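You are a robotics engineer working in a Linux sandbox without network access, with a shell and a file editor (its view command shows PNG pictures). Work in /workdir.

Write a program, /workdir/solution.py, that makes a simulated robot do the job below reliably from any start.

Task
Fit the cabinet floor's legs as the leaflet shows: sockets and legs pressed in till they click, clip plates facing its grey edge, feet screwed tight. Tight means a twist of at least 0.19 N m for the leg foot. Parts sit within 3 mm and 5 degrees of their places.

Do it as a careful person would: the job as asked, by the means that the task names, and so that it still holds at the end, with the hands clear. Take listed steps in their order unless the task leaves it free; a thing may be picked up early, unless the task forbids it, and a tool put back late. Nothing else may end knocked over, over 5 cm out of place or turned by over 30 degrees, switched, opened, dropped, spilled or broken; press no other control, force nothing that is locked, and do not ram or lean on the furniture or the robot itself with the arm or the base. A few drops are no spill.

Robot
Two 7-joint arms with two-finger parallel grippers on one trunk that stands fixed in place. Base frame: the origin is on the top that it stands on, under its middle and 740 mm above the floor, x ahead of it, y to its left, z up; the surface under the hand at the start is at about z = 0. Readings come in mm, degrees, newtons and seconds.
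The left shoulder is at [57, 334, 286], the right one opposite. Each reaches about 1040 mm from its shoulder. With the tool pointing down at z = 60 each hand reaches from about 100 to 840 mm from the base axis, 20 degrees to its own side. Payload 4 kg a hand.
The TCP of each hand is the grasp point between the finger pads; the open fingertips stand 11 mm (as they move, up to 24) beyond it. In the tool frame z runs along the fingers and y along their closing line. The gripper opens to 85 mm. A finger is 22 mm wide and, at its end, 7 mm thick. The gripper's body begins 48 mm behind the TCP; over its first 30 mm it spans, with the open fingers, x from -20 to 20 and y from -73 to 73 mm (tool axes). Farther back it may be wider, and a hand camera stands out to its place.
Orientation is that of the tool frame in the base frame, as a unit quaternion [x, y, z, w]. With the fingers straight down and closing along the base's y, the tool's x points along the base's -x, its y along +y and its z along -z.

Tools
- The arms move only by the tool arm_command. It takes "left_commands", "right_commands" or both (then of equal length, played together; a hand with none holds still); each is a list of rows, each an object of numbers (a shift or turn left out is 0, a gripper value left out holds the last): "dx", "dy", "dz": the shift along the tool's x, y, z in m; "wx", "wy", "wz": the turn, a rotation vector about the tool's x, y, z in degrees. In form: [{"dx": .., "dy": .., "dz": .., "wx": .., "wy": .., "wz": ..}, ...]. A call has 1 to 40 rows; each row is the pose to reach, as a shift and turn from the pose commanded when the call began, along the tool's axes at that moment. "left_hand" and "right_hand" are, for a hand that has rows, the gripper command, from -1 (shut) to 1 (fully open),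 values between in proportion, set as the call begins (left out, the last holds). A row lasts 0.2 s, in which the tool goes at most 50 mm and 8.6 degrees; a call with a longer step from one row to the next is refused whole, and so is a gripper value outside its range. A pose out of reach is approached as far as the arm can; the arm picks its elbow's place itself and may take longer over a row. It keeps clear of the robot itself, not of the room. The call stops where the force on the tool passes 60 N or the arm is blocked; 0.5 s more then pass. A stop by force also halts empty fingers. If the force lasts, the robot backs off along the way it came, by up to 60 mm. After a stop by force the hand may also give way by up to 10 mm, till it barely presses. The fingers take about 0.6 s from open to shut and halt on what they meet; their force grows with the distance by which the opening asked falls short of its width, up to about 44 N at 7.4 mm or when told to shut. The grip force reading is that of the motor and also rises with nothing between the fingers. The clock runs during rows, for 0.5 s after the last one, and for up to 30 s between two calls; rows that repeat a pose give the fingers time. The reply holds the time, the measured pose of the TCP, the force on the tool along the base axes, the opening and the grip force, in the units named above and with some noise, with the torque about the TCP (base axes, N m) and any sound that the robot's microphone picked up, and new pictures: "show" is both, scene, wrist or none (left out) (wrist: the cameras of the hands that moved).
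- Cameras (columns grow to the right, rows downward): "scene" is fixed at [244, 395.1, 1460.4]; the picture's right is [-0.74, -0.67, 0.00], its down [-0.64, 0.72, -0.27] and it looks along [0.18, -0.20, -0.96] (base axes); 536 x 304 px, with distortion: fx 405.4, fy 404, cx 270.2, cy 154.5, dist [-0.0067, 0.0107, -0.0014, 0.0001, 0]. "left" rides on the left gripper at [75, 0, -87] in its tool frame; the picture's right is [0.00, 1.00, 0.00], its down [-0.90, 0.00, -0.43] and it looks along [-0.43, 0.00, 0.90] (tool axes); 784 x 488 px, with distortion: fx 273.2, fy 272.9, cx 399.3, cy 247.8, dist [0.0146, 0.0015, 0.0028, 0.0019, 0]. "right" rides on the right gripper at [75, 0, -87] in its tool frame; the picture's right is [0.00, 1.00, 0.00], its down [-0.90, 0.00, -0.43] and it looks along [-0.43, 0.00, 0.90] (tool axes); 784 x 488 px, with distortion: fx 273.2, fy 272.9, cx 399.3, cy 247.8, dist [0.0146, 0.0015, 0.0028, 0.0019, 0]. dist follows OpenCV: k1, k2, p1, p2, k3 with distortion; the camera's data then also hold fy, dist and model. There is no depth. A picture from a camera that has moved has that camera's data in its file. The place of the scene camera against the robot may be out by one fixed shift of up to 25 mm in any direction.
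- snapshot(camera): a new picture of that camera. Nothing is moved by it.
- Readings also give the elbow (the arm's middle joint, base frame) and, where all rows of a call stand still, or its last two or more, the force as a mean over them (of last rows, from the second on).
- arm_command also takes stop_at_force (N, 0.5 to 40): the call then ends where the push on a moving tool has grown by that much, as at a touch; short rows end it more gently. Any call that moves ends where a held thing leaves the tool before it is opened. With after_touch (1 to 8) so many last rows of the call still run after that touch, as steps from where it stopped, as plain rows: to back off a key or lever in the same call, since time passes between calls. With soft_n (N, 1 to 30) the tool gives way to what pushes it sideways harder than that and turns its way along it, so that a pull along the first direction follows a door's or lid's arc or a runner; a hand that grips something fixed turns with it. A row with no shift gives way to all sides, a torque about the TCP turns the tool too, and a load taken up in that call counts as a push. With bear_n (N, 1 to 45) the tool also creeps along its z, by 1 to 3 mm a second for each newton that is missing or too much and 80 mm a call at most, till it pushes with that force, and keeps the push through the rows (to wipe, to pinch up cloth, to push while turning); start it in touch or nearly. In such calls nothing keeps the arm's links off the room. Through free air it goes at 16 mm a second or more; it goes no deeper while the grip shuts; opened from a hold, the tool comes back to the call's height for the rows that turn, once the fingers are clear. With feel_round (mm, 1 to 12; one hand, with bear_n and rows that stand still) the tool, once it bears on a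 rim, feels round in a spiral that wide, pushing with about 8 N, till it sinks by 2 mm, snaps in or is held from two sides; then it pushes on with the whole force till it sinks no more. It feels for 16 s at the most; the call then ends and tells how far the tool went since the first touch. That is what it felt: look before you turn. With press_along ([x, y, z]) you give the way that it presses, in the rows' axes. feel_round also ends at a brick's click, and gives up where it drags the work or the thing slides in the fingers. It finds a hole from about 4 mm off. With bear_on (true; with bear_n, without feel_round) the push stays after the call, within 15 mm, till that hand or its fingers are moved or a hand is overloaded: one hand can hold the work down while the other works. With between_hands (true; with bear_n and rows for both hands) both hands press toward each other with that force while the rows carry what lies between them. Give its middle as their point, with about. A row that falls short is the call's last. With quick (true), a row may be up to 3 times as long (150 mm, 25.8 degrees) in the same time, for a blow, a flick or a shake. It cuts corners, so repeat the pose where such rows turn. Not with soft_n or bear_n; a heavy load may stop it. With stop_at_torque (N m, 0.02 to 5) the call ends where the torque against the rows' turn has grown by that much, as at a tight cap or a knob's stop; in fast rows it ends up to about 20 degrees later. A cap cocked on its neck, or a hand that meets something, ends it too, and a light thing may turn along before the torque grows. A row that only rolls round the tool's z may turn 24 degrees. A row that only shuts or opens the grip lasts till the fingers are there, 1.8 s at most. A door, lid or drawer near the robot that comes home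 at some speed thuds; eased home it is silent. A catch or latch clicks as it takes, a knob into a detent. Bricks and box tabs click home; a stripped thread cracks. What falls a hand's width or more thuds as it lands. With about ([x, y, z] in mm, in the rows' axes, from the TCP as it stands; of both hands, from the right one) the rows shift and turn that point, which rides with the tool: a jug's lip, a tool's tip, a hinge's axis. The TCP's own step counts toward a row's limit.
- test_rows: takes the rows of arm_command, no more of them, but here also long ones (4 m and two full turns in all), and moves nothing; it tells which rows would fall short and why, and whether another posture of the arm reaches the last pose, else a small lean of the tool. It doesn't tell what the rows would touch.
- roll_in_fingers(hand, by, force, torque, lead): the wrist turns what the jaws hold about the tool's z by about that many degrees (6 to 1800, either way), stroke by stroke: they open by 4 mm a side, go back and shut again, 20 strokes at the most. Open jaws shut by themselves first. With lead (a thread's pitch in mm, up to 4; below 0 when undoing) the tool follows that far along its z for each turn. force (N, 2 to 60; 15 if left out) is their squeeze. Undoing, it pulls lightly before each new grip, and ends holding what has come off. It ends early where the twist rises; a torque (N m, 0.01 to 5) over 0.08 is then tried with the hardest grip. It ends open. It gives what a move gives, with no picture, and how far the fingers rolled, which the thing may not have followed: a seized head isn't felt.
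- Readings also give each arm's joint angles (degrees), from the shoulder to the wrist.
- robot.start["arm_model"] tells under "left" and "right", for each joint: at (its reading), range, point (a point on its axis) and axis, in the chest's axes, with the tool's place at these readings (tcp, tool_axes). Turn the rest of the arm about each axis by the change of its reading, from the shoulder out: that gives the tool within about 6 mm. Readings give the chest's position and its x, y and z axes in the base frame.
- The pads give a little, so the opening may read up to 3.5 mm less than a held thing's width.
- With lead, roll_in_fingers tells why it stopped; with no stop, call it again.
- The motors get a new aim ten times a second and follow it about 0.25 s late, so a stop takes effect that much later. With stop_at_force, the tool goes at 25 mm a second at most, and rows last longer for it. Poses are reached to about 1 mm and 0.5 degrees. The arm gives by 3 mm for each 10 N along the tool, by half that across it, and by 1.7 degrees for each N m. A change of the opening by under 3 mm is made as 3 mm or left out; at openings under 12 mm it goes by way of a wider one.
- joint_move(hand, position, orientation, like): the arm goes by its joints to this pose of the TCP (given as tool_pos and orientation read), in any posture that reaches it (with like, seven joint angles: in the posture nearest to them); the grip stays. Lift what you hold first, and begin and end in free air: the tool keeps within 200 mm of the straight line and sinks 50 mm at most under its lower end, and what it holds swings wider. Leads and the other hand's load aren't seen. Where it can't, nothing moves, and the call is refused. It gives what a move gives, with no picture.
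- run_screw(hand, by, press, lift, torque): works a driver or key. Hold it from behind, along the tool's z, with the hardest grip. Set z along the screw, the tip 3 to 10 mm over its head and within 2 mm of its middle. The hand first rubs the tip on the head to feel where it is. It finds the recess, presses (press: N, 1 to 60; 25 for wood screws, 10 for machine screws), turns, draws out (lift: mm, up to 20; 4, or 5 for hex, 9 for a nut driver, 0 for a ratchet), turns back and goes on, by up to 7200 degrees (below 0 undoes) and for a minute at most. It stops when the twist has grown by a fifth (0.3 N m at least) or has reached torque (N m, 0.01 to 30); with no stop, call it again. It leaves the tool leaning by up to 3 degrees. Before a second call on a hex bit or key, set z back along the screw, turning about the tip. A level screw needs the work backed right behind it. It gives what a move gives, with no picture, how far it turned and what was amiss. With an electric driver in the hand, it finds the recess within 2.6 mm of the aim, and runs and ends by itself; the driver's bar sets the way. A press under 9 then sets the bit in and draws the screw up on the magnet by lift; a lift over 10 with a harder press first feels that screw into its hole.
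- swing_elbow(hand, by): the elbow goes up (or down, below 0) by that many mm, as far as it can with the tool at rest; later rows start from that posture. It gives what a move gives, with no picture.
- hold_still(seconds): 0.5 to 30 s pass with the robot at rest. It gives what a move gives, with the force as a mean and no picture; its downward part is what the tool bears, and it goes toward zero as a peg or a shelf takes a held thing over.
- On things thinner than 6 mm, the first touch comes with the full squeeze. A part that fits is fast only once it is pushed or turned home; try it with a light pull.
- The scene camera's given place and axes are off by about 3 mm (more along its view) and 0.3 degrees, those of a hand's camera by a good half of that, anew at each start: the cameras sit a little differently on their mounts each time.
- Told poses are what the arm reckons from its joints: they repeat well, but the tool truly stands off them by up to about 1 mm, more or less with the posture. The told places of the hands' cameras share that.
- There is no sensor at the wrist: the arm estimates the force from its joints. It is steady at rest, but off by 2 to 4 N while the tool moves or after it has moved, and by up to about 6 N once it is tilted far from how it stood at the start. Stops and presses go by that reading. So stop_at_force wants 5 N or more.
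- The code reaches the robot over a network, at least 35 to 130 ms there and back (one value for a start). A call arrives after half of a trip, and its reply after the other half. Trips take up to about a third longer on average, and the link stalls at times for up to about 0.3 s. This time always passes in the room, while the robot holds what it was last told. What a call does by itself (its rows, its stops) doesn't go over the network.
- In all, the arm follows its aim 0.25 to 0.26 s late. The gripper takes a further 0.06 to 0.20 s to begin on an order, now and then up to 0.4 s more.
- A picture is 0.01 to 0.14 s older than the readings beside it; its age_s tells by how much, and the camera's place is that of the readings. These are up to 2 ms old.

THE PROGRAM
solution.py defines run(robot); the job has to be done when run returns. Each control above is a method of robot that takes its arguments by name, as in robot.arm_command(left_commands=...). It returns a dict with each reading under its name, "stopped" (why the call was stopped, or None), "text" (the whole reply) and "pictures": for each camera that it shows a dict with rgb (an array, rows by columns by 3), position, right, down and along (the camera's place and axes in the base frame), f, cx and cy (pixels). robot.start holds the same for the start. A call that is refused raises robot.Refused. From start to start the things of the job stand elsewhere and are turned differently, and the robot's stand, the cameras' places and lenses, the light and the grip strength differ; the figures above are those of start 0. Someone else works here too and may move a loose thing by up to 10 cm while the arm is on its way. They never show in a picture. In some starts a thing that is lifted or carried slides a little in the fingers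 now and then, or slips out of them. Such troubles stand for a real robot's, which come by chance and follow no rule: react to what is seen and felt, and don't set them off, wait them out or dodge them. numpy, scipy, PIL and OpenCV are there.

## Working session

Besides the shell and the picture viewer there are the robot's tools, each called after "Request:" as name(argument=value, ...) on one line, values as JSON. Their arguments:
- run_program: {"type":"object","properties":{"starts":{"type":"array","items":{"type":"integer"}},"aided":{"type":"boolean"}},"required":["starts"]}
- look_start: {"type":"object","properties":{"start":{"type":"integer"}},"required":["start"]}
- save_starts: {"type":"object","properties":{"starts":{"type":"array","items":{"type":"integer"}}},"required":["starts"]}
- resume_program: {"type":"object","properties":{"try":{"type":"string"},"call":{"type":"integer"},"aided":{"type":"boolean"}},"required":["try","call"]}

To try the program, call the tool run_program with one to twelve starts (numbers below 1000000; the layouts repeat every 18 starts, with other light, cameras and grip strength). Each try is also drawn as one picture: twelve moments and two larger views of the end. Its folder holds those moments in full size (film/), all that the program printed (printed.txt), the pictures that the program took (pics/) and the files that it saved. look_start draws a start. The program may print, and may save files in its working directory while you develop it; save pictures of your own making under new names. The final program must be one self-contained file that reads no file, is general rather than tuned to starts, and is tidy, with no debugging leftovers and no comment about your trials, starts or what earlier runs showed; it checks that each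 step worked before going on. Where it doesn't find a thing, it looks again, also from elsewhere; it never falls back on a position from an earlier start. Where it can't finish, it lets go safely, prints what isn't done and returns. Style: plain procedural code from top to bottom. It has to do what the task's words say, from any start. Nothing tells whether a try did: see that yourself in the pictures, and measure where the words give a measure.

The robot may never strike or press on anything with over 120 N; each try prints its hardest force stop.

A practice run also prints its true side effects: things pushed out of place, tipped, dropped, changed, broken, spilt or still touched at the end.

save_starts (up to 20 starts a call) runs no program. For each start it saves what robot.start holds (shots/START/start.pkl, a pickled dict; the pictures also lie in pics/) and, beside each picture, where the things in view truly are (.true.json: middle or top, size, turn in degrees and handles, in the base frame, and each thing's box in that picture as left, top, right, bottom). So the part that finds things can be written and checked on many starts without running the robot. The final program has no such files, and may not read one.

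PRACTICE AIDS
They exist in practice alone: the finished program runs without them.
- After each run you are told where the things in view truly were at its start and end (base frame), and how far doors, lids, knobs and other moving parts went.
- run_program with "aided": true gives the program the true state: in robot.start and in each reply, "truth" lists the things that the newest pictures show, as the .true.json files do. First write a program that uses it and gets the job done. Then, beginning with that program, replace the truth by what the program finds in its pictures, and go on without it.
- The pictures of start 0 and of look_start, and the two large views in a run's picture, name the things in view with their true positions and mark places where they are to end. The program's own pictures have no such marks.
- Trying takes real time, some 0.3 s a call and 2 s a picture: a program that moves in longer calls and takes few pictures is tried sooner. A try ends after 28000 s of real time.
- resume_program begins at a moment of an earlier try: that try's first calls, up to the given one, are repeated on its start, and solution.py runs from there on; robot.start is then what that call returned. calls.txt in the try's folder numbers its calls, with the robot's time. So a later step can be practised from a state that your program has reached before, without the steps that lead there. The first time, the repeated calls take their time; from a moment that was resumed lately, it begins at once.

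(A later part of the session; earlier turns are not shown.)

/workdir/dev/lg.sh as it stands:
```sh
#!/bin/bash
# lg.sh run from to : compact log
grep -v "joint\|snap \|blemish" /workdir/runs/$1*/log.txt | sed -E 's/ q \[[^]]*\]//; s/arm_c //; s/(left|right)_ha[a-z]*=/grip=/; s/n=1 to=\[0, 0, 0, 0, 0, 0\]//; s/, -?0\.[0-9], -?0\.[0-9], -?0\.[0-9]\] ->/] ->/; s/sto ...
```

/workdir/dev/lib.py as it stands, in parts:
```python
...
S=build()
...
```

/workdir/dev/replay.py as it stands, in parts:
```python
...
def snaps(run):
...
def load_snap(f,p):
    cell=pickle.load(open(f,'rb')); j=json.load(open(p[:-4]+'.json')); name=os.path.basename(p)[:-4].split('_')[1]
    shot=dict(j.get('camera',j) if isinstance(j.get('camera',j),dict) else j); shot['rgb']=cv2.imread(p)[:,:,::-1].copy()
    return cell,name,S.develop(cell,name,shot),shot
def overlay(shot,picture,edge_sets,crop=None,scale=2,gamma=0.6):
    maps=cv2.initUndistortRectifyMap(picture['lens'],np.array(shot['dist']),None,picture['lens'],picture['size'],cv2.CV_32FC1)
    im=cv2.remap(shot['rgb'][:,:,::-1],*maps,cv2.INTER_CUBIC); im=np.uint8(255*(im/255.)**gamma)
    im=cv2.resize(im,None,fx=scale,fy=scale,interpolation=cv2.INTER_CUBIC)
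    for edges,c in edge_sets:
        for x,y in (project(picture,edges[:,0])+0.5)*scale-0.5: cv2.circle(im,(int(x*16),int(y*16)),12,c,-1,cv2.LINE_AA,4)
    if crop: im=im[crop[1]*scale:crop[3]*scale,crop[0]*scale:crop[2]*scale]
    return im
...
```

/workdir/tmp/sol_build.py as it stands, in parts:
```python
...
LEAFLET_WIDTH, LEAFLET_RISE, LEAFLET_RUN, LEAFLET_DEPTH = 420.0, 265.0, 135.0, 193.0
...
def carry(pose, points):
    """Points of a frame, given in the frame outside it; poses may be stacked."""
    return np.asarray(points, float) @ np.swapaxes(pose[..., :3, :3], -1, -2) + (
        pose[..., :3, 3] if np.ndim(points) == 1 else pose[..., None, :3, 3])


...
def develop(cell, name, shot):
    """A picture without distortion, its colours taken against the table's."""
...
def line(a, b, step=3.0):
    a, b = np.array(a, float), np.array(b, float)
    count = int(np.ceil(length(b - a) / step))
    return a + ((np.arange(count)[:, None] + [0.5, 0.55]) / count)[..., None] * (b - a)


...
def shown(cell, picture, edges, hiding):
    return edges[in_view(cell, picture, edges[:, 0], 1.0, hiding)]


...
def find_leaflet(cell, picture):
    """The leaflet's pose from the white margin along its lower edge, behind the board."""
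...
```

```bash
cd /workdir && dev/lg.sh 020 230 520 190
```

```text
218 t443 r n=2 to=[-0.4, -1.2, 18.5] -> [330.9, 13.9, 160.5] F [-1.1, 0.1, 2.1] gap 0.0  
219 t444 r n=2 to=[-0.8, 0.2, 0.3] -> [329.8, 13.7, 160.6] F [-0.7, -0.1, 1.5] gap 0.0  
220 t447 r stop_at_=8 n=12 to=[0.0, 0.0, 34.9] -> [330.0, 14.7, 133.7] F [-1.2, 0.3, 2.8] gap 0.0  ['TOUCH']
221 t448 r n=3 to=[-0.0, -0.0, 6.0] -> [330.4, 15.2, 133.5] F [-2.6, -0.4, 13.4] gap 0.0  
222 t449 r n=3 to=[-0.0, -0.0, 6.0] -> [330.8, 16.4, 133.3] F [-3.6, -1.7, 23.7] gap 0.0  
223 t450 r n=3 to=[-0.0, -0.0, 6.0] -> [330.3, 15.6, 132.6] F [-5.2, -5.1, 34.8] gap 0.0  ['heard: snap']
224 t452 r n=3 to=[0.1, 1.1, -68.0] -> [329.4, 12.9, 184.1] F [-0.4, 0.7, 0.2] gap 0.0  
## -> press_home OK
## pick_up right leg[341.2, -329.8, 16.0] tilt90>107 m1.71 err[-1.8, -1.8, 0.0],-1 lean 60 width 32
226 t458 r grip=0.13  -> [332.6, -301.8, 112.9] F [-0.3, -0.3, 1.8] gap 47.5  
   # board [265.8, 149.1] 179.68 share 0.00 False
   #   seen foot[421.9, -268.5, 20.5] m1.16 err[-1.1, 0.5, 0.0],0
   #   seen leg[342.5, -328.1, 16.0] tilt90>107 m1.50 err[-0.5, -0.1, 0.0],-1
228 t459 r n=1 to=[5.1, 1.8, 13.7] -> [335.3, -303.5, 98.6] F [-0.9, -0.5, 2.3] gap 47.5  
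229 t463 r stop_at_=10 n=14 to=[18.1, 0.0, 67.6] -> [340.3, -321.6, 30.5] F [0.2, -0.7, 2.1] gap 47.5  
   # refit pick_up leg[342.8, -329.1, 16.5] tilt90>108 m1.50 err[-0.2, -1.1, 0.5],-0 moved [0.3, -1.1, 0.5] turned [0.0, 0.0, 0.2] share 0.72
231 t464 r grip=-1.0  -> [340.4, -321.4, 30.8] F [0.1, -0.5, 2.4] gap 31.9  
232 t465 r n=3 to=[-37.5, 0.0, -65.0] -> [340.6, -320.9, 106.0] F [0.1, -0.7, 0.1] gap 31.9  
## -> pick_up OK
## put_down right leg [0, 2]
   # refit check_hold leg[331.7, 283.6, 139.4] m1.50 err[-0.3, -0.4, -1.6],-109 moved [-0.0, 0.5, -0.6] turned [-0.0, 0.0, -0.0] share 0.66
   # board [265.9, 148.5] -179.98 err[0.9, -1.5],0.0 share 0.78 True
237 t475 r n=3 to=[-37.9, -0.6, 22.1] -> [330.7, 269.4, 104.1] F [-2.0, 2.7, 2.6] gap 31.9  
238 t479 r stop_at_=8 n=17 to=[-29.2, 0.0, 17.0] -> [330.9, 269.4, 75.4] F [-3.0, 3.2, 4.2] gap 31.9  ['TOUCH']
   # let go at 2 lower face 25.1
239 t480 r grip=0.13  -> [330.9, 269.3, 75.2] F [-2.9, 3.2, 3.5] gap 48.5  
240 t483 r n=4 to=[77.8, 0.0, -45.3] -> [331.1, 269.0, 164.4] F [-3.4, 3.3, 1.9] gap 48.5  
## -> put_down OK
## press_home leg hole 2
   # board [266.5, 149.1] 179.83 err[1.5, -0.9],-0.2 share 0.66 True
244 t492 r grip=-1.0  -> [330.8, 283.4, 178.2] F [-0.5, -0.3, 1.6] gap 0.0  
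245 t493 r n=2 to=[0.9, -0.6, 18.5] -> [332.0, 283.8, 159.5] F [-1.0, 0.4, 2.1] gap 0.0  
246 t494 r n=2 to=[-0.1, -0.1, -0.7] -> [331.7, 283.5, 160.7] F [-0.8, 0.5, 1.6] gap 0.0  
247 t497 r stop_at_=8 n=12 to=[-0.0, -0.0, 35.0] -> [332.1, 284.7, 133.5] F [-0.6, 0.7, 2.0] gap 0.0  ['TOUCH']
248 t498 r n=3 to=[0.0, 0.0, 6.0] -> [332.2, 285.0, 133.4] F [-0.2, -0.5, 8.7] gap 0.0  
249 t499 r n=3 to=[0.0, 0.0, 6.0] -> [332.5, 286.3, 133.5] F [-1.1, -2.7, 15.9] gap 0.0  
250 t500 r n=3 to=[0.0, 0.0, 6.0] -> [332.8, 287.6, 133.3] F [-1.5, -2.1, 22.6] gap 0.0  
251 t502 r n=3 to=[0.0, 0.0, 6.0] -> [333.5, 288.5, 133.2] F [-1.7, -2.8, 29.3] gap 0.0  
252 t503 r n=3 to=[0.0, 0.0, 6.0] -> [332.1, 285.2, 132.0] F [-5.8, -11.9, 37.7] gap 0.0  ['heard: snap']
253 t504 r n=3 to=[0.1, 0.8, -80.2] -> [331.9, 283.6, 184.5] F [0.5, 0.0, 0.4] gap 0.0  
## -> press_home OK
## pick_up left leg[284.5, -123.7, 16.0] tilt90>-81 m1.41 err[1.5, -1.7, 0.0],1 lean 60 width 32
259 t520 l grip=0.13  -> [285.1, -128.3, 112.5] F [0.6, 0.0, -1.4] gap 47.5  
   # board [265.6, 146.8] 179.96 err[0.6, -3.2],-0.0 share 0.64 True
   #   seen foot[345.1, -152.9, 20.5] m1.32 err[0.1, -0.9, 0.0],0
   #   seen leg[283.7, -122.6, 16.0] tilt90>-82 m1.42 err[0.7, -0.6, 0.0],0
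261 t521 l n=1 to=[2.7, 0.7, 15.1] -> [283.8, -122.9, 99.3] F [1.1, -0.2, -0.6] gap 47.5  
262 t524 l stop_at_=10 n=14 to=[18.1, -0.0, 67.6] -> [280.9, -104.5, 30.1] F [-0.3, -0.1, -1.1] gap 47.5  
   # refit pick_up leg[283.5, -122.3, 15.7] tilt90>-82 m1.42 err[0.5, -0.3, -0.3],0 moved [-0.3, 0.3, -0.3] turned [0.0, -0.0, -0.4] share 0.63
264 t526 l grip=-1.0  -> [281.0, -104.7, 30.4] F [-0.6, -0.3, -1.1] gap 31.9  
265 t527 l n=3 to=[-37.5, -0.0, -65.0] -> [280.7, -104.6, 106.0] F [-0.7, -0.2, -2.9] gap 31.9  
## -> pick_up OK
## put_down left leg [0]
   # refit check_hold leg[201.3, 281.9, 138.5] m1.42 err[0.3, -0.1, -0.5],-69 moved [1.0, -0.1, -1.1] turned [0.5, 0.3, 0.0] share 0.61
   # board [265.5, 150.0] 179.57 err[0.5, 0.0],-0.4 share 0.68 True
270 t539 l n=3 to=[-36.8, 2.5, 24.4] -> [209.0, 273.4, 77.8] F [-1.6, 0.2, -2.3] gap 31.9  
271 t540 l n=2 to=[-0.1, -0.5, -0.5] -> [208.3, 271.8, 77.9] F [-1.3, 0.5, -1.8] gap 31.9  
272 t541 l n=2 to=[0.3, 0.9, 0.4] -> [208.9, 273.3, 77.6] F [-1.1, 0.6, -1.5] gap 31.9  
273 t544 l stop_at_=8 n=17 to=[-28.7, -0.0, 16.5] -> [208.6, 272.8, 68.1] F [-1.9, -0.2, -0.3] gap 31.9  ['TOUCH']
274 t557 l bear_n=8 feel_rou=5 n=2 to=[0, 0, 0, 0, 0, 0] -> [208.5, 274.2, 68.4] F [-0.5, -0.1, -1.3] gap 31.9  ['the left tool went since the first touch: [-0.1, 1.6, 0.4]', 'it sank and be
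275 t558 l stop_at_=8 n=13 to=[-20.9, 0.2, 11.8] -> [208.3, 274.1, 68.2] F [-0.7, 0.0, -0.8] gap 31.9  ['TOUCH']
276 t560 l n=2 to=[43.7, -0.2, -24.3] -> [207.7, 274.1, 117.9] F [-0.2, 0.6, -3.1] gap 31.9  
## -> put_down FAILED
## put_down left leg [0]
   # refit check_hold leg[201.3, 286.9, 137.0] m1.42 err[0.3, 1.9, -2.0],104 moved [0.1, 1.3, -2.7] turned [-1.6, -0.4, 0.0] share 0.61
   # board [265.1, 150.6] 179.79 err[1.1, -0.4],-0.2 share 0.70 True
279 t562 l n=3 to=[-36.4, -1.0, 20.6, 0.2, 1.7, -0.1] -> [204.0, 271.1, 80.0] F [-1.2, 1.0, -2.5] gap 31.9  
280 t565 l stop_at_=8 n=17 to=[-29.4, -0.0, 15.7] -> [204.3, 270.8, 67.8] F [-0.9, 1.1, -0.8] gap 31.9  ['TOUCH']
281 t582 l bear_n=8 feel_rou=5 n=2 to=[0, 0, 0, 0, 0, 0] -> [206.1, 272.3, 67.5] F [-6.0, 0.9, 6.0] gap 31.9  ['the left tool went since the first touch: [1.7, 1.5, -0.3]']
282 t582 l n=1 to=[3.0, 0.0, -1.6] -> [206.7, 271.5, 68.3] F [-5.5, 0.5, -0.5] gap 31.9  
283 t584 l stop_at_=8 n=11 to=[-19.2, 0.1, 10.1] -> [206.6, 271.3, 68.0] F [-5.0, -1.2, -0.6] gap 31.9  ['TOUCH']
284 t585 l n=2 to=[44.2, -0.2, -23.4] -> [208.2, 271.3, 117.9] F [-2.1, 1.2, -2.0] gap 31.9  
## -> put_down FAILED
## put_down left leg [0]
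   # refit check_hold leg[201.0, 286.1, 139.4] m1.42 err[-0.0, 2.1, -2.6],65 moved [0.0, 0.5, -0.2] turned [-0.1, -0.0, 0.0] share 0.56
   # board [264.9, 150.6] 179.69 err[0.9, 0.6],-0.3 share 0.68 True
287 t587 l n=3 to=[-38.8, 0.0, 20.8] -> [204.7, 271.4, 80.4] F [-0.1, -0.4, -1.6] gap 31.9  
288 t588 l n=2 to=[-0.4, -0.5, -0.3] -> [203.8, 269.8, 80.2] F [-0.2, 0.1, -1.4] gap 31.9  
289 t589 l n=2 to=[0.4, 0.7, 0.8] -> [204.5, 271.3, 80.2] F [-0.9, 0.8, -1.9] gap 31.9  
290 t591 l stop_at_=8 n=17 to=[-29.5, -0.0, 15.8] -> [204.1, 271.1, 67.8] F [-1.8, 0.7, -0.1] gap 31.9  ['TOUCH']
291 t608 l bear_n=8 feel_rou=5 n=2 to=[0, 0, 0, 0, 0, 0] -> [207.3, 272.3, 67.5] F [-11.5, -0.4, 5.4] gap 31.9  ['the left tool went since the first touch: [3.0, 1.1, -0.3]']
292 t609 l n=1 to=[2.6, -0.0, -1.4] -> [209.0, 271.7, 68.4] F [-6.9, 1.1, 0.3] gap 31.9  
293 t610 l stop_at_=8 n=11 to=[-19.5, 0.2, 10.1] -> [208.7, 271.7, 68.0] F [-1.9, 0.1, -2.3] gap 31.9  ['TOUCH']
294 t611 l n=2 to=[44.5, -0.3, -22.8] -> [209.2, 271.6, 118.6] F [-0.4, 0.3, -3.6] gap 31.9  
## -> put_down FAILED
## put_down left leg [0]
   # refit check_hold leg[266.1, 149.6, 118.6] tilt93>-105 m1.42 err[1.1, 1.6, 0.6],-99 moved [0.8, -0.8, 2.7] turned [2.7, -0.7, 0.0] share 0.55
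   # board [267.1, 147.9] 179.56 err[2.1, -2.0],0.6 share 0.69 True
298 t623 l n=3 to=[34.4, -1.4, 62.5, 0.1, 2.8, 0.1] -> [270.6, 164.2, 59.9] F [-0.2, 0.3, -0.1] gap 31.7  
299 t625 l stop_at_=8 n=11 to=[9.4, 0.1, 19.9] -> [270.8, 163.9, 51.5] F [0.1, -0.7, -0.4] gap 31.7  ['TOUCH']
   # let go at None lower face 39.5
300 t626 l grip=0.13  -> [270.8, 163.9, 51.4] F [0.3, -0.8, -1.2] gap 48.0  
301 t627 l n=3 to=[-38.7, -0.9, -81.2] -> [271.0, 164.8, 141.8] F [-0.8, -0.4, -1.4] gap 48.0  
## -> put_down OK
## pick_up left leg[267.1, 147.9, 36.0] tilt90>-105 err[2.1, -0.1, -82.0],-99 lean 60 width 32
304 t638 l grip=0.13  -> [259.3, 120.0, 132.6] F [-0.2, 0.5, -1.0] gap 48.0  
   # board [266.8, 150.1] 179.56 err[1.8, 0.2],0.6 share 0.70 True
   #   seen leg[268.5, 146.1, 36.0] tilt90>-105 m1.56 err[0.5, -0.9, 0.0],-90
306 t640 l n=1 to=[-5.1, 2.0, 13.8] -> [261.5, 121.9, 118.3] F [0.0, -0.9, -1.1] gap 48.0  
307 t643 l stop_at_=10 n=15 to=[-18.1, -0.0, 67.6] -> [266.7, 139.6, 50.2] F [-0.2, -0.2, -1.8] gap 48.0  
   # refit pick_up leg[268.8, 146.3, 34.6] tilt90>-105 m1.56 err[0.8, -0.7, -1.4],-90 moved [0.2, 0.2, -1.4] turned [0.0, -0.0, 0.3] share 0.71
309 t645 l grip=-1.0  -> [266.6, 139.4, 50.3] F [0.1, -0.3, -1.4] gap 31.7  
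310 t646 l n=3 to=[37.5, 0.0, -65.0] -> [266.8, 139.3, 126.8] F [0.5, -1.1, -1.1] gap 31.7  
## -> pick_up OK
## put_down left leg [0]
   # refit check_hold leg[203.4, 285.7, 140.3] m1.56 err[0.4, 0.7, 1.3],108 moved [0.2, 0.4, 0.7] turned [-4.6, -1.2, -0.0] share 0.63
   # board [266.8, 150.1] 179.56 err[1.8, 0.2],0.6 share 0.51 False
   # board [266.6, 149.7] 179.57 err[1.6, -0.2],0.6 share 0.66 True
## -> put_down FAILED
## put_down left leg [0]
   # refit check_hold leg[266.9, 150.3, 114.8] tilt86>30 m1.56 err[0.9, 0.3, -2.2],-109 moved [-0.1, 0.2, -1.4] turned [1.7, -3.1, -0.0] share 0.76
   # board [266.5, 150.1] 179.53 err[1.5, 0.2],0.5 share 0.68 True
319 t672 l n=3 to=[-29.4, 0.3, 60.2, -0.0, 3.5, 0.0] -> [272.0, 153.7, 64.9] F [-0.3, -1.2, -0.7] gap 31.7  
320 t675 l stop_at_=8 n=11 to=[-10.5, -0.0, 19.3] -> [271.8, 153.5, 51.1] F [-0.9, -2.5, 0.0] gap 31.7  ['TOUCH']
   # let go at None lower face 34.1
321 t676 l grip=0.13  -> [271.6, 153.4, 51.1] F [-0.4, -2.3, -0.5] gap 48.0  
322 t678 l n=4 to=[44.0, -0.2, -78.5] -> [270.7, 152.9, 141.4] F [-0.5, -2.2, 0.1] gap 48.0  
## -> put_down OK
## pick_up left leg[266.5, 150.1, 36.0] tilt90>30 err[0.5, 0.1, -81.0],-109 lean 45 width 32
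324 t680 l grip=0.13  -> [303.7, 171.1, 127.1] F [-1.2, -2.8, -0.9] gap 48.0  
   # board [266.6, 150.1] 179.47 err[1.6, 0.2],0.5 share 0.71 True
   #   seen leg[266.6, 148.2, 36.0] tilt90>30 m1.58 err[0.6, 0.2, 0.0],-90
326 t682 l n=1 to=[-5.1, -1.3, 14.5] -> [298.2, 166.9, 112.5] F [-0.1, -2.6, -0.1] gap 48.0  
327 t686 l stop_at_=10 n=15 to=[-26.8, 0.0, 64.7] -> [275.1, 153.4, 47.5] F [-0.5, -3.0, -1.3] gap 48.0  
   # refit pick_up leg[266.6, 148.2, 34.1] tilt90>30 m1.58 err[0.6, 0.2, -1.9],-90 moved [-0.0, 0.0, -1.9] turned [-0.0, 0.0, -0.1] share 0.87
329 t687 l grip=-1.0  -> [275.0, 153.2, 47.7] F [-1.0, -2.4, -0.2] gap 31.7  
330 t688 l n=3 to=[53.0, 0.0, -53.0] -> [275.2, 153.5, 123.3] F [-0.6, -1.9, -2.0] gap 31.7  
## -> pick_up OK
## put_down left leg [0]
   # refit check_hold leg[202.1, 286.2, 139.2] m1.58 err[-1.9, 1.2, 0.2],148 moved [-0.4, 0.5, -0.3] turned [-1.2, -2.0, 0.0] share 0.78
   # board [268.3, 149.9] 179.53 err[3.3, -0.0],0.5 share 0.66 True
334 t698 l n=3 to=[33.1, -0.3, 29.5, -0.0, -2.3, -0.0] -> [217.1, 278.2, 104.8] F [-1.3, -0.5, -1.2] gap 31.7  
335 t702 l stop_at_=8 n=17 to=[24.4, 0.0, 22.4] -> [215.5, 278.6, 78.2] F [-3.6, 0.8, 1.8] gap 31.7  ['TOUCH']
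   # let go at 0 lower face 26.7
336 t703 l grip=0.13  -> [217.1, 277.9, 77.9] F [-2.1, -0.7, -1.1] gap 48.0  
337 t704 l n=3 to=[-67.1, 0.1, -60.0] -> [215.9, 278.0, 169.1] F [-0.5, -0.5, -0.9] gap 48.0  
## -> put_down OK
## press_home leg hole 0
   # board [267.7, 149.7] 179.41 err[2.7, -0.2],0.4 share 0.72 True
343 t718 r grip=-1.0  -> [204.4, 285.2, 179.3] F [0.8, -0.6, 1.1] gap 0.0  
344 t719 r n=2 to=[-0.2, 0.2, 18.5] -> [204.5, 284.8, 160.6] F [-1.4, -0.9, 0.8] gap 0.0  
345 t720 r n=2 to=[-0.6, -0.3, 0.4] -> [203.3, 285.5, 160.5] F [-0.9, -1.5, 1.0] gap 0.0  
346 t720 r n=2 to=[0.8, -0.3, 0.3] -> [204.7, 285.2, 159.9] F [-1.4, -0.8, 1.2] gap 0.0  
347 t724 r stop_at_=8 n=12 to=[0.0, 0.0, 34.2] -> [205.0, 286.2, 133.7] F [0.0, -0.1, 1.1] gap 0.0  ['TOUCH']
348 t725 r n=4 to=[0.0, 0.0, 6.0] -> [204.8, 286.0, 133.6] F [0.2, 0.6, 8.3] gap 0.0  
349 t726 r n=3 to=[0.0, 0.0, 6.0] -> [205.4, 287.6, 133.2] F [-0.2, -1.6, 16.8] gap 0.0  
350 t727 r n=3 to=[0.0, 0.0, 6.0] -> [205.3, 286.4, 132.3] F [-0.9, -5.1, 24.9] gap 0.0  ['heard: snap']
351 t729 r n=3 to=[-0.4, 1.0, -68.0] -> [203.8, 284.5, 183.6] F [-0.8, -0.7, 1.3] gap 0.0  
## -> press_home OK
## pick_up left clip[356.6, 461.6, 9.0] yaw-109.1 m1.25 err[2.3, -0.5, 0.0],-1 lean 0 width 42
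356 t743 l grip=0.36  -> [356.7, 461.5, 111.3] F [0.9, -1.2, -0.6] gap 58.1  
   # board [268.2, 151.2] 179.44 err[3.2, 1.3],0.4 share 0.59 True
   #   seen clip[285.3, 534.7, 9.0] yaw126.3 m1.40 err[0.9, -0.2, 0.0],0
   #   seen clip[354.8, 462.0, 9.0] yaw-108.0 m1.53 err[0.5, -0.1, 0.0],-0
358 t744 l n=1 to=[-0.3, -1.7, 14.9, 0.0, -0.0, -1.1] -> [354.6, 461.8, 95.9] F [0.4, -1.1, -0.8] gap 58.1  
359 t748 l stop_at_=10 n=14 to=[0.0, 0.0, 70.0] -> [354.3, 461.8, 26.2] F [0.4, -1.6, -0.7] gap 58.1  
   # refit pick_up clip[354.5, 461.4, 8.5] yaw-108.1 m1.53 err[0.2, -0.7, -0.5],-0 moved [-0.3, -0.6, -0.5] turned [0.0, 0.0, -0.1] share 0.92
361 t749 l grip=-1.0  -> [354.6, 461.9, 26.2] F [0.1, -1.6, -1.1] gap 42.0  
362 t750 l n=3 to=[0.0, 0.0, -75.0] -> [354.7, 461.8, 101.9] F [0.5, -1.6, -0.6] gap 42.0  
## -> pick_up OK
## put_down left clip [0, 1]
   # refit check_hold clip[202.9, 16.6, 169.0] yaw179.5 m1.53 err[0.4, -0.2, -0.0],0 moved [1.0, 0.1, 0.4] turned [-0.0, -0.1, -0.0] share 0.84
   # board [266.5, 149.9] 179.52 err[1.5, -0.0],0.5 share 0.69 True
366 t758 l n=3 to=[-1.7, 1.4, 44.0] -> [200.8, 15.5, 141.9] F [-0.6, -1.3, 0.2] gap 42.0  
367 t763 l stop_at_=8 n=21 to=[-0.1, 0.0, 41.2] -> [200.4, 15.7, 105.3] F [0.3, -1.9, -1.0] gap 42.0  ['TOUCH']
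368 t766 l stop_at_=26 n=14 to=[-0.0, -0.1, 41.6] -> [200.2, 15.4, 73.2] F [-2.9, 2.1, 21.6] gap 42.0  
   # let go at 1 lower face 46.5
369 t768 l grip=0.36  -> [200.2, 15.5, 73.1] F [1.7, -1.4, -0.8] gap 57.6  
370 t769 l n=3 to=[0.0, 0.2, -90.0] -> [200.5, 15.3, 154.3] F [1.2, -1.1, -0.7] gap 57.6  
## -> put_down OK
## press_home clip hole 1
   # board [266.5, 150.1] 179.58 err[1.5, 0.2],0.6 share 0.58 True
373 t772 l grip=-0.15  -> [200.2, 15.4, 172.2] F [1.0, -1.5, -0.1] gap 35.5  
374 t773 l n=3 to=[0.0, -0.1, 34.3] -> [200.4, 15.5, 138.0] F [1.2, -1.8, 0.5] gap 35.5  
375 t777 l stop_at_=8 n=20 to=[0.0, 0.0, 57.8] -> [200.4, 15.8, 88.1] F [0.9, 0.0, 1.0] gap 35.5  ['TOUCH']
376 t778 l n=3 to=[0.0, -0.0, 6.0] -> [200.5, 15.5, 87.8] F [-0.1, 2.2, 14.3] gap 36.5  
377 t780 l n=3 to=[0.0, -0.0, 6.0] -> [200.4, 15.3, 87.8] F [-2.2, 5.5, 29.3] gap 35.3  
378 t781 l n=3 to=[0.0, -0.0, 5.8] -> [200.4, 15.0, 87.7] F [-3.6, 7.0, 41.3] gap 36.0  
379 t782 l n=4 to=[0.1, 0.2, -102.9] -> [200.3, 15.1, 135.5] F [0.2, -1.5, -1.2] gap 36.0  ['the held thing left the tool; the commanded pose is now the measured one']
## -> press_home OK
## pick_up left clip[285.3, 534.7, 9.0] yaw126.3 m1.40 err[0.9, -0.2, 0.0],0 lean 30 width 42
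382 t790 l grip=0.36  -> [309.5, 522.1, 111.0] F [-1.1, -0.9, -1.9] gap 58.1  
   # board [267.1, 149.9] 179.24 err[2.1, -0.0],0.2 share 0.82 True
   #   seen clip[285.5, 535.0, 9.0] yaw126.3 m1.30 err[1.1, 0.0, 0.0],0
384 t791 l n=1 to=[3.9, -0.3, 14.4] -> [305.6, 523.4, 96.4] F [-1.1, -1.3, -1.5] gap 58.1  
385 t795 l stop_at_=10 n=14 to=[18.1, 0.0, 67.6] -> [289.9, 532.1, 28.4] F [0.2, -1.8, -1.1] gap 58.1  
   # refit pick_up clip[283.7, 535.8, 8.6] yaw126.1 m1.30 err[-0.7, 0.9, -0.4],0 moved [-1.8, 0.8, -0.4] turned [0.0, 0.0, -0.1] share 0.83
387 t796 l grip=-1.0  -> [290.2, 532.5, 28.8] F [0.3, -2.1, -1.2] gap 41.5  
388 t798 l n=3 to=[-37.5, 0.0, -65.0] -> [289.9, 532.4, 104.5] F [-0.1, -1.2, -1.3] gap 41.5  
## -> pick_up OK
## put_down left clip [0]
   # refit check_hold clip[203.8, 285.5, 168.5] yaw178.6 m1.30 err[-0.7, -1.3, -0.5],-0 moved [-0.2, -0.3, -0.0] turned [-0.4, 0.2, -0.6] share 0.80
   # board [267.4, 150.6] 179.57 err[2.4, 0.7],0.6 share 0.64 True
391 t802 l n=3 to=[21.6, -0.5, 38.3] -> [210.3, 288.9, 144.6] F [0.1, -0.7, -2.0] gap 41.5  
392 t806 l stop_at_=8 n=21 to=[20.6, 0.0, 35.8] -> [209.3, 289.0, 107.7] F [-1.4, -2.7, -3.6] gap 41.5  ['TOUCH']
393 t810 l stop_at_=26 n=14 to=[20.7, 0.0, 35.9] -> [209.3, 288.9, 75.7] F [-1.2, -2.4, 0.9] gap 41.5  ['TOUCH']
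   # let go at 0 lower face 46.5
394 t811 l grip=0.36  -> [210.0, 289.0, 75.5] F [-0.4, -2.6, 0.0] gap 58.3  
395 t812 l n=3 to=[-45.0, -0.1, -77.9] -> [209.4, 289.2, 165.6] F [-0.6, -1.0, -0.2] gap 58.3  
## -> put_down OK
## press_home clip hole 0
   # board [267.4, 149.8] 179.19 err[1.4, -1.1],0.2 share 0.62 True
401 t825 r grip=-0.15  -> [203.3, 285.9, 172.7] F [0.5, -0.8, 0.6] gap 36.0  
402 t826 r n=3 to=[1.0, -0.3, 34.4] -> [204.2, 285.2, 138.5] F [-0.8, -0.2, 0.5] gap 36.0  
403 t831 r stop_at_=8 n=20 to=[0.0, 0.0, 58.3] -> [204.5, 285.1, 87.3] F [0.1, -1.9, 3.2] gap 36.0  ['TOUCH']
404 t832 r n=4 to=[0.0, -0.0, 6.0] -> [204.6, 285.4, 87.2] F [-0.2, -5.0, 11.2] gap 36.5  
405 t834 r n=4 to=[0.0, -0.0, 6.0] -> [204.8, 285.6, 86.9] F [-0.1, -8.2, 19.9] gap 36.7  
406 t835 r n=4 to=[0.0, -0.0, 6.0] -> [204.9, 286.0, 87.4] F [-1.4, -11.6, 27.7] gap 34.3  
407 t837 r n=4 to=[0.0, -0.0, 6.0] -> [205.0, 286.2, 87.3] F [-2.6, -13.6, 35.9] gap 34.8  
408 t839 r n=4 to=[-0.7, -0.2, -109.9] -> [203.9, 286.1, 172.4] F [0.0, -0.1, 0.0] gap 36.0  
## -> press_home OK
## pick_up right foot[421.9, -268.5, 20.5] m1.16 err[-1.1, 0.5, 0.0],0 lean 0 width 53
411 t846 r grip=0.62  -> [421.8, -268.5, 129.3] F [0.3, 0.9, -0.4] gap 68.9  
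   # board [265.1, 151.8] 178.18 share 0.69 True
   #   seen foot[422.0, -270.2, 20.5] m1.54 err[-1.0, -1.2, 0.0],0
413 t847 r n=1 to=[1.8, 0.0, 15.0] -> [422.4, -269.8, 114.8] F [-0.5, -0.7, 2.4] gap 68.9  
414 t850 r stop_at_=10 n=14 to=[0.0, 0.0, 70.0] -> [421.9, -270.2, 44.2] F [-1.4, -0.1, 2.5] gap 68.9  
   # refit pick_up foot[422.3, -269.3, 19.3] m1.54 err[-0.7, -0.3, -1.2],0 moved [0.4, 0.9, -1.2] turned [0.0, 0.0, 0.0] share 0.72
416 t852 r grip=-1.0  -> [422.0, -270.2, 44.7] F [-1.8, 0.2, 2.6] gap 53.5  
417 t853 r n=3 to=[0.0, 0.0, -75.0] -> [421.9, -269.7, 119.6] F [0.2, -0.4, 0.2] gap 53.5  
## -> pick_up OK
## put_down right foot [0, 1, 2, 3]
   # refit check_hold foot[326.1, 15.3, 180.0] m1.54 err[0.1, -0.7, -1.0],0 moved [0.5, -0.6, -0.1] turned [3.0, 2.8, 0.0] share 0.68
   # board [266.9, 149.3] 179.39 err[0.9, -1.6],0.4 share 0.72 True
420 t857 r n=3 to=[1.4, -2.5, 44.0, 0.0, 4.1, -1.2] -> [329.0, 15.0, 161.0] F [0.1, -0.7, 0.8] gap 53.5  
421 t861 r stop_at_=8 n=15 to=[-2.1, 0.0, 29.0] -> [329.1, 15.6, 137.8] F [-0.6, -0.2, 3.1] gap 53.5  ['TOUCH']
   # let go at 3 lower face 91.8
422 t862 r grip=0.62  -> [329.1, 15.6, 137.7] F [-0.5, -0.1, 2.4] gap 68.9  
423 t863 r n=4 to=[6.3, 0.1, -89.8] -> [329.1, 15.1, 228.6] F [-1.4, 0.2, -0.3] gap 68.9  
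## -> put_down OK
## screw_home foot hole 3
   # board [267.4, 149.1] 179.27 err[1.4, -1.8],0.3 share 0.69 True
426 t866 r grip=0.64  -> [330.2, 14.3, 195.6] F [-0.7, -0.8, 1.5] gap 68.9  
427 t867 r n=3 to=[0.4, 0.1, 30.9] -> [331.1, 13.7, 164.1] F [-1.3, -0.5, 3.4] gap 68.9  
428 t868 r n=2 to=[0.2, 0.6, -0.5] -> [330.7, 13.5, 165.0] F [-0.7, -0.9, 2.5] gap 68.9  
429 t869 r stop_at_=10 n=6 to=[-0.2, -0.6, 28.5] -> [330.6, 13.8, 136.3] F [-1.1, -0.3, 2.3] gap 68.9  
430 t870 r grip=0.06  -> [330.7, 13.8, 136.6] F [-0.9, -0.1, 1.6] gap 53.5  
431 t932 roll_ r by=1300 force=20 torque=0.35 lead=3.0 -> [330.1, 13.7, 131.9] F [-0.1, -0.3, 1.5] gap 66.0  ['fingers rolled: 820.0', 'strokes: 6']
432 t971 roll_ r by=1300 force=20 torque=0.35 lead=3.0 -> [329.9, 13.9, 130.5] F [0.4, 0.9, 1.2] gap 66.7  ['fingers rolled: 245.0', 'strokes: 4', 'stopped: the twist at the wrist rose to th
433 t972 r grip=0.64  -> [329.9, 13.9, 130.5] F [0.3, 0.9, 1.1] gap 69.6  
434 t973 r n=2 to=[0.7, 0.6, -60.0] -> [330.4, 14.1, 191.1] F [0.1, -1.0, -0.5] gap 69.6  
   # board [267.2, 149.2] 179.22 err[1.2, -0.7],0.2 share 0.70 True
   # refit screw_home foot[329.5, 13.9, 100.2] err[-0.5, -1.1, -3.8],0 moved [-0.8, 0.5, -3.3] turned [0.0, 0.0, 0.0] share 0.76
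## -> screw_home OK
## pick_up right foot[345.1, -152.9, 20.5] m1.32 err[0.1, -0.9, 0.0],0 lean 0 width 53
438 t978 r grip=0.62  -> [345.1, -152.8, 129.3] F [-0.1, -0.3, 2.0] gap 69.6  
   # board [266.8, 150.3] 179.30 err[0.8, 0.4],0.3 share 0.60 True
   #   seen foot[344.7, -152.6, 20.5] m1.44 err[-0.3, -0.6, 0.0],0
440 t979 r n=1 to=[-0.5, -0.2, 15.0] -> [344.7, -152.3, 114.2] F [0.4, 0.2, 2.6] gap 69.6  
441 t982 r stop_at_=10 n=14 to=[0.0, -0.0, 70.0] -> [344.9, -152.3, 44.2] F [0.4, -0.4, 2.1] gap 69.6  
   # refit pick_up foot[345.1, -152.3, 19.5] m1.44 err[0.1, -0.3, -1.0],0 moved [0.4, 0.3, -1.0] turned [0.0, 0.0, 0.0] share 0.72
443 t984 r grip=-1.0  -> [345.0, -152.2, 44.5] F [0.5, -0.1, 2.1] gap 53.5  
444 t985 r n=3 to=[0.0, -0.0, -75.0] -> [345.0, -152.2, 120.2] F [-0.9, -0.7, -0.5] gap 53.5  
## -> pick_up OK
## put_down right foot [0, 1, 2]
   # refit check_hold foot[200.4, 16.9, 179.5] m1.44 err[0.4, -0.1, -1.5],0 moved [-0.1, -0.0, -0.1] turned [-2.8, 2.9, 0.0] share 0.58
   # board [267.3, 149.8] 179.35 err[1.3, -0.1],0.4 share 0.75 True
447 t988 r n=3 to=[-1.7, 0.9, 44.0, 0.0, 4.0, -0.1] -> [199.3, 14.4, 160.5] F [-1.5, -1.9, 2.0] gap 53.5  
448 t992 r stop_at_=8 n=15 to=[-2.1, 0.0, 28.9] -> [200.1, 14.9, 136.6] F [-1.9, -0.2, 3.3] gap 53.5  ['TOUCH']
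   # let go at 1 lower face 91.1
449 t993 r grip=0.62  -> [200.1, 14.9, 136.5] F [-0.5, 0.1, 2.3] gap 68.9  
450 t994 r n=4 to=[6.3, -0.2, -89.8] -> [199.9, 14.7, 226.7] F [-0.8, 0.2, 0.0] gap 68.9  
## -> put_down OK
## screw_home foot hole 1
   # board [267.5, 149.9] 179.40 err[1.5, 0.0],0.4 share 0.75 True
453 t996 r grip=0.64  -> [201.0, 15.6, 195.4] F [0.5, 0.3, 2.2] gap 68.9  
454 t998 r n=3 to=[0.2, 0.2, 30.9] -> [200.9, 16.1, 164.3] F [-1.6, -0.6, 1.3] gap 68.9  
455 t999 r stop_at_=10 n=6 to=[0.0, -0.0, 28.0] -> [201.1, 16.5, 136.1] F [-0.4, -2.0, 2.1] gap 68.9  
456 t1000 r grip=0.06  -> [201.1, 16.4, 136.3] F [0.0, -2.4, 2.7] gap 53.5  
457 t1064 roll_ r by=1300 force=20 torque=0.35 lead=3.0 -> [200.7, 15.4, 131.0] F [-1.1, 0.7, 0.5] gap 65.5  ['fingers rolled: 900.0', 'strokes: 6']
458 t1099 roll_ r by=1300 force=20 torque=0.35 lead=3.0 -> [200.5, 15.7, 130.5] F [-0.9, -0.6, 0.2] gap 66.5  ['fingers rolled: 180.0', 'strokes: 4', 'stopped: the twist at the wrist rose to
459 t1101 r grip=0.64  -> [200.7, 15.8, 130.6] F [-0.9, -0.6, 0.2] gap 70.3  
460 t1102 r n=2 to=[0.1, 0.4, -60.0] -> [200.4, 15.2, 190.8] F [0.6, 0.2, 0.6] gap 70.3  
   # board [267.7, 149.8] 179.27 err[1.7, -0.1],0.3 share 0.66 True
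   # refit screw_home foot[200.1, 15.1, 101.6] err[0.1, -0.9, -2.4],0 moved [-0.9, -0.5, -1.9] turned [0.0, 0.0, 0.0] share 0.81
## -> screw_home OK
## pick_up left foot[109.3, -160.4, 20.5] m1.47 err[0.3, -0.4, 0.0],0 lean 0 width 53
466 t1117 l grip=0.62  -> [109.5, -160.6, 129.6] F [0.1, -0.4, 0.1] gap 69.6  
   # board [266.5, 149.6] 178.93 err[0.5, -0.3],-0.1 share 0.66 True
   #   seen foot[108.8, -160.2, 20.5] m1.13 err[-0.2, -0.2, 0.0],0
468 t1118 l n=1 to=[-0.5, 0.4, 15.0] -> [109.1, -160.4, 114.7] F [0.9, -1.4, -0.4] gap 69.6  
469 t1122 l stop_at_=10 n=14 to=[0.0, 0.0, 70.0] -> [108.7, -160.4, 44.1] F [0.0, -1.1, -0.3] gap 69.6  
   # refit pick_up foot[108.8, -159.2, 18.3] m1.13 err[-0.2, 0.8, -2.2],0 moved [0.0, 0.9, -2.2] turned [0.0, 0.0, 0.0] share 0.75
471 t1123 l grip=-1.0  -> [108.9, -160.3, 44.4] F [1.6, -0.9, 0.4] gap 53.5  
472 t1124 l n=3 to=[0.0, 0.0, -75.0] -> [108.7, -159.5, 120.0] F [1.0, -1.7, 0.0] gap 53.5  
## -> pick_up OK
## put_down left foot [0, 2]
## -> put_down FAILED
   # board [266.2, 149.0] 179.40 err[0.2, -0.9],0.4 share 0.69 True
   #   seen foot[160.7, -322.2, 20.5] m1.53 err[0.7, -1.2, 0.0],0
   #   seen foot[217.0, -89.2, 23.8] tilt78>-128 m1.47 err[0.0, -0.2, -0.2],0
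```

```bash
cd /workdir && grep -h "twist" runs/020_start1/log.txt | cut -c150-520 | head -4; ls runs/020_start1/pics | head -8; cat > tmp/r5.py <<'EOF'
exec(open('/workdir/dev/replay.py').read())
for n,f,p,(step,nxt) in list(snaps('020'))[1:2]:
    cell,hand,pic,shot=load_snap(f,p); cell['board']=cell['_truth']['board']; cell,hand,pic,shot=cell,hand,S.develop(cell,hand,shot),shot
    pose=find_leaflet(cell,pic); t=cell['_truth']['leaflet']
    print(pose[:3,3],t[:3,3])
    corners = [(-LEAFLET_RUN * up, LEAFLET_WIDTH / 2 * side, LEAFLET_RISE * up) for up, side in ((1, -1), (0, -1), (0, 1), (1, 1))]
    e=np.concatenate([line(a, b, 5.0) for a, b in zip(corners, corners[1:])])
    cv2.imwrite('tmp/a.png',overlay(shot,pic,[(shown(cell,pic,carry(pose,e),()),(0,0,255)),(carry(t,e)+[0,0,3],(0,255,0))],scale=1))
EOF
python3 tmp/r5.py
```

```text
['fingers rolled: 245.0', 'strokes: 4', 'stopped: the twist at the wrist rose to the torque asked for']
 ['fingers rolled: 180.0', 'strokes: 4', 'stopped: the twist at the wrist rose to the torque asked for']
5]  ['fingers rolled: 143.0', 'strokes: 3', 'stopped: the twist at the wrist rose to the torque asked for']
  ['fingers rolled: 244.0', 'strokes: 4', 'stopped: the twist at the wrist rose to the torque asked for']
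000_left.json
000_left.png
000_right.json
000_right.png
000_scene.json
000_scene.png
003_scene.json
003_scene.png
[506.69448015  -6.6169124    0.        ] [506.55878519  66.36780143   0.        ]
```

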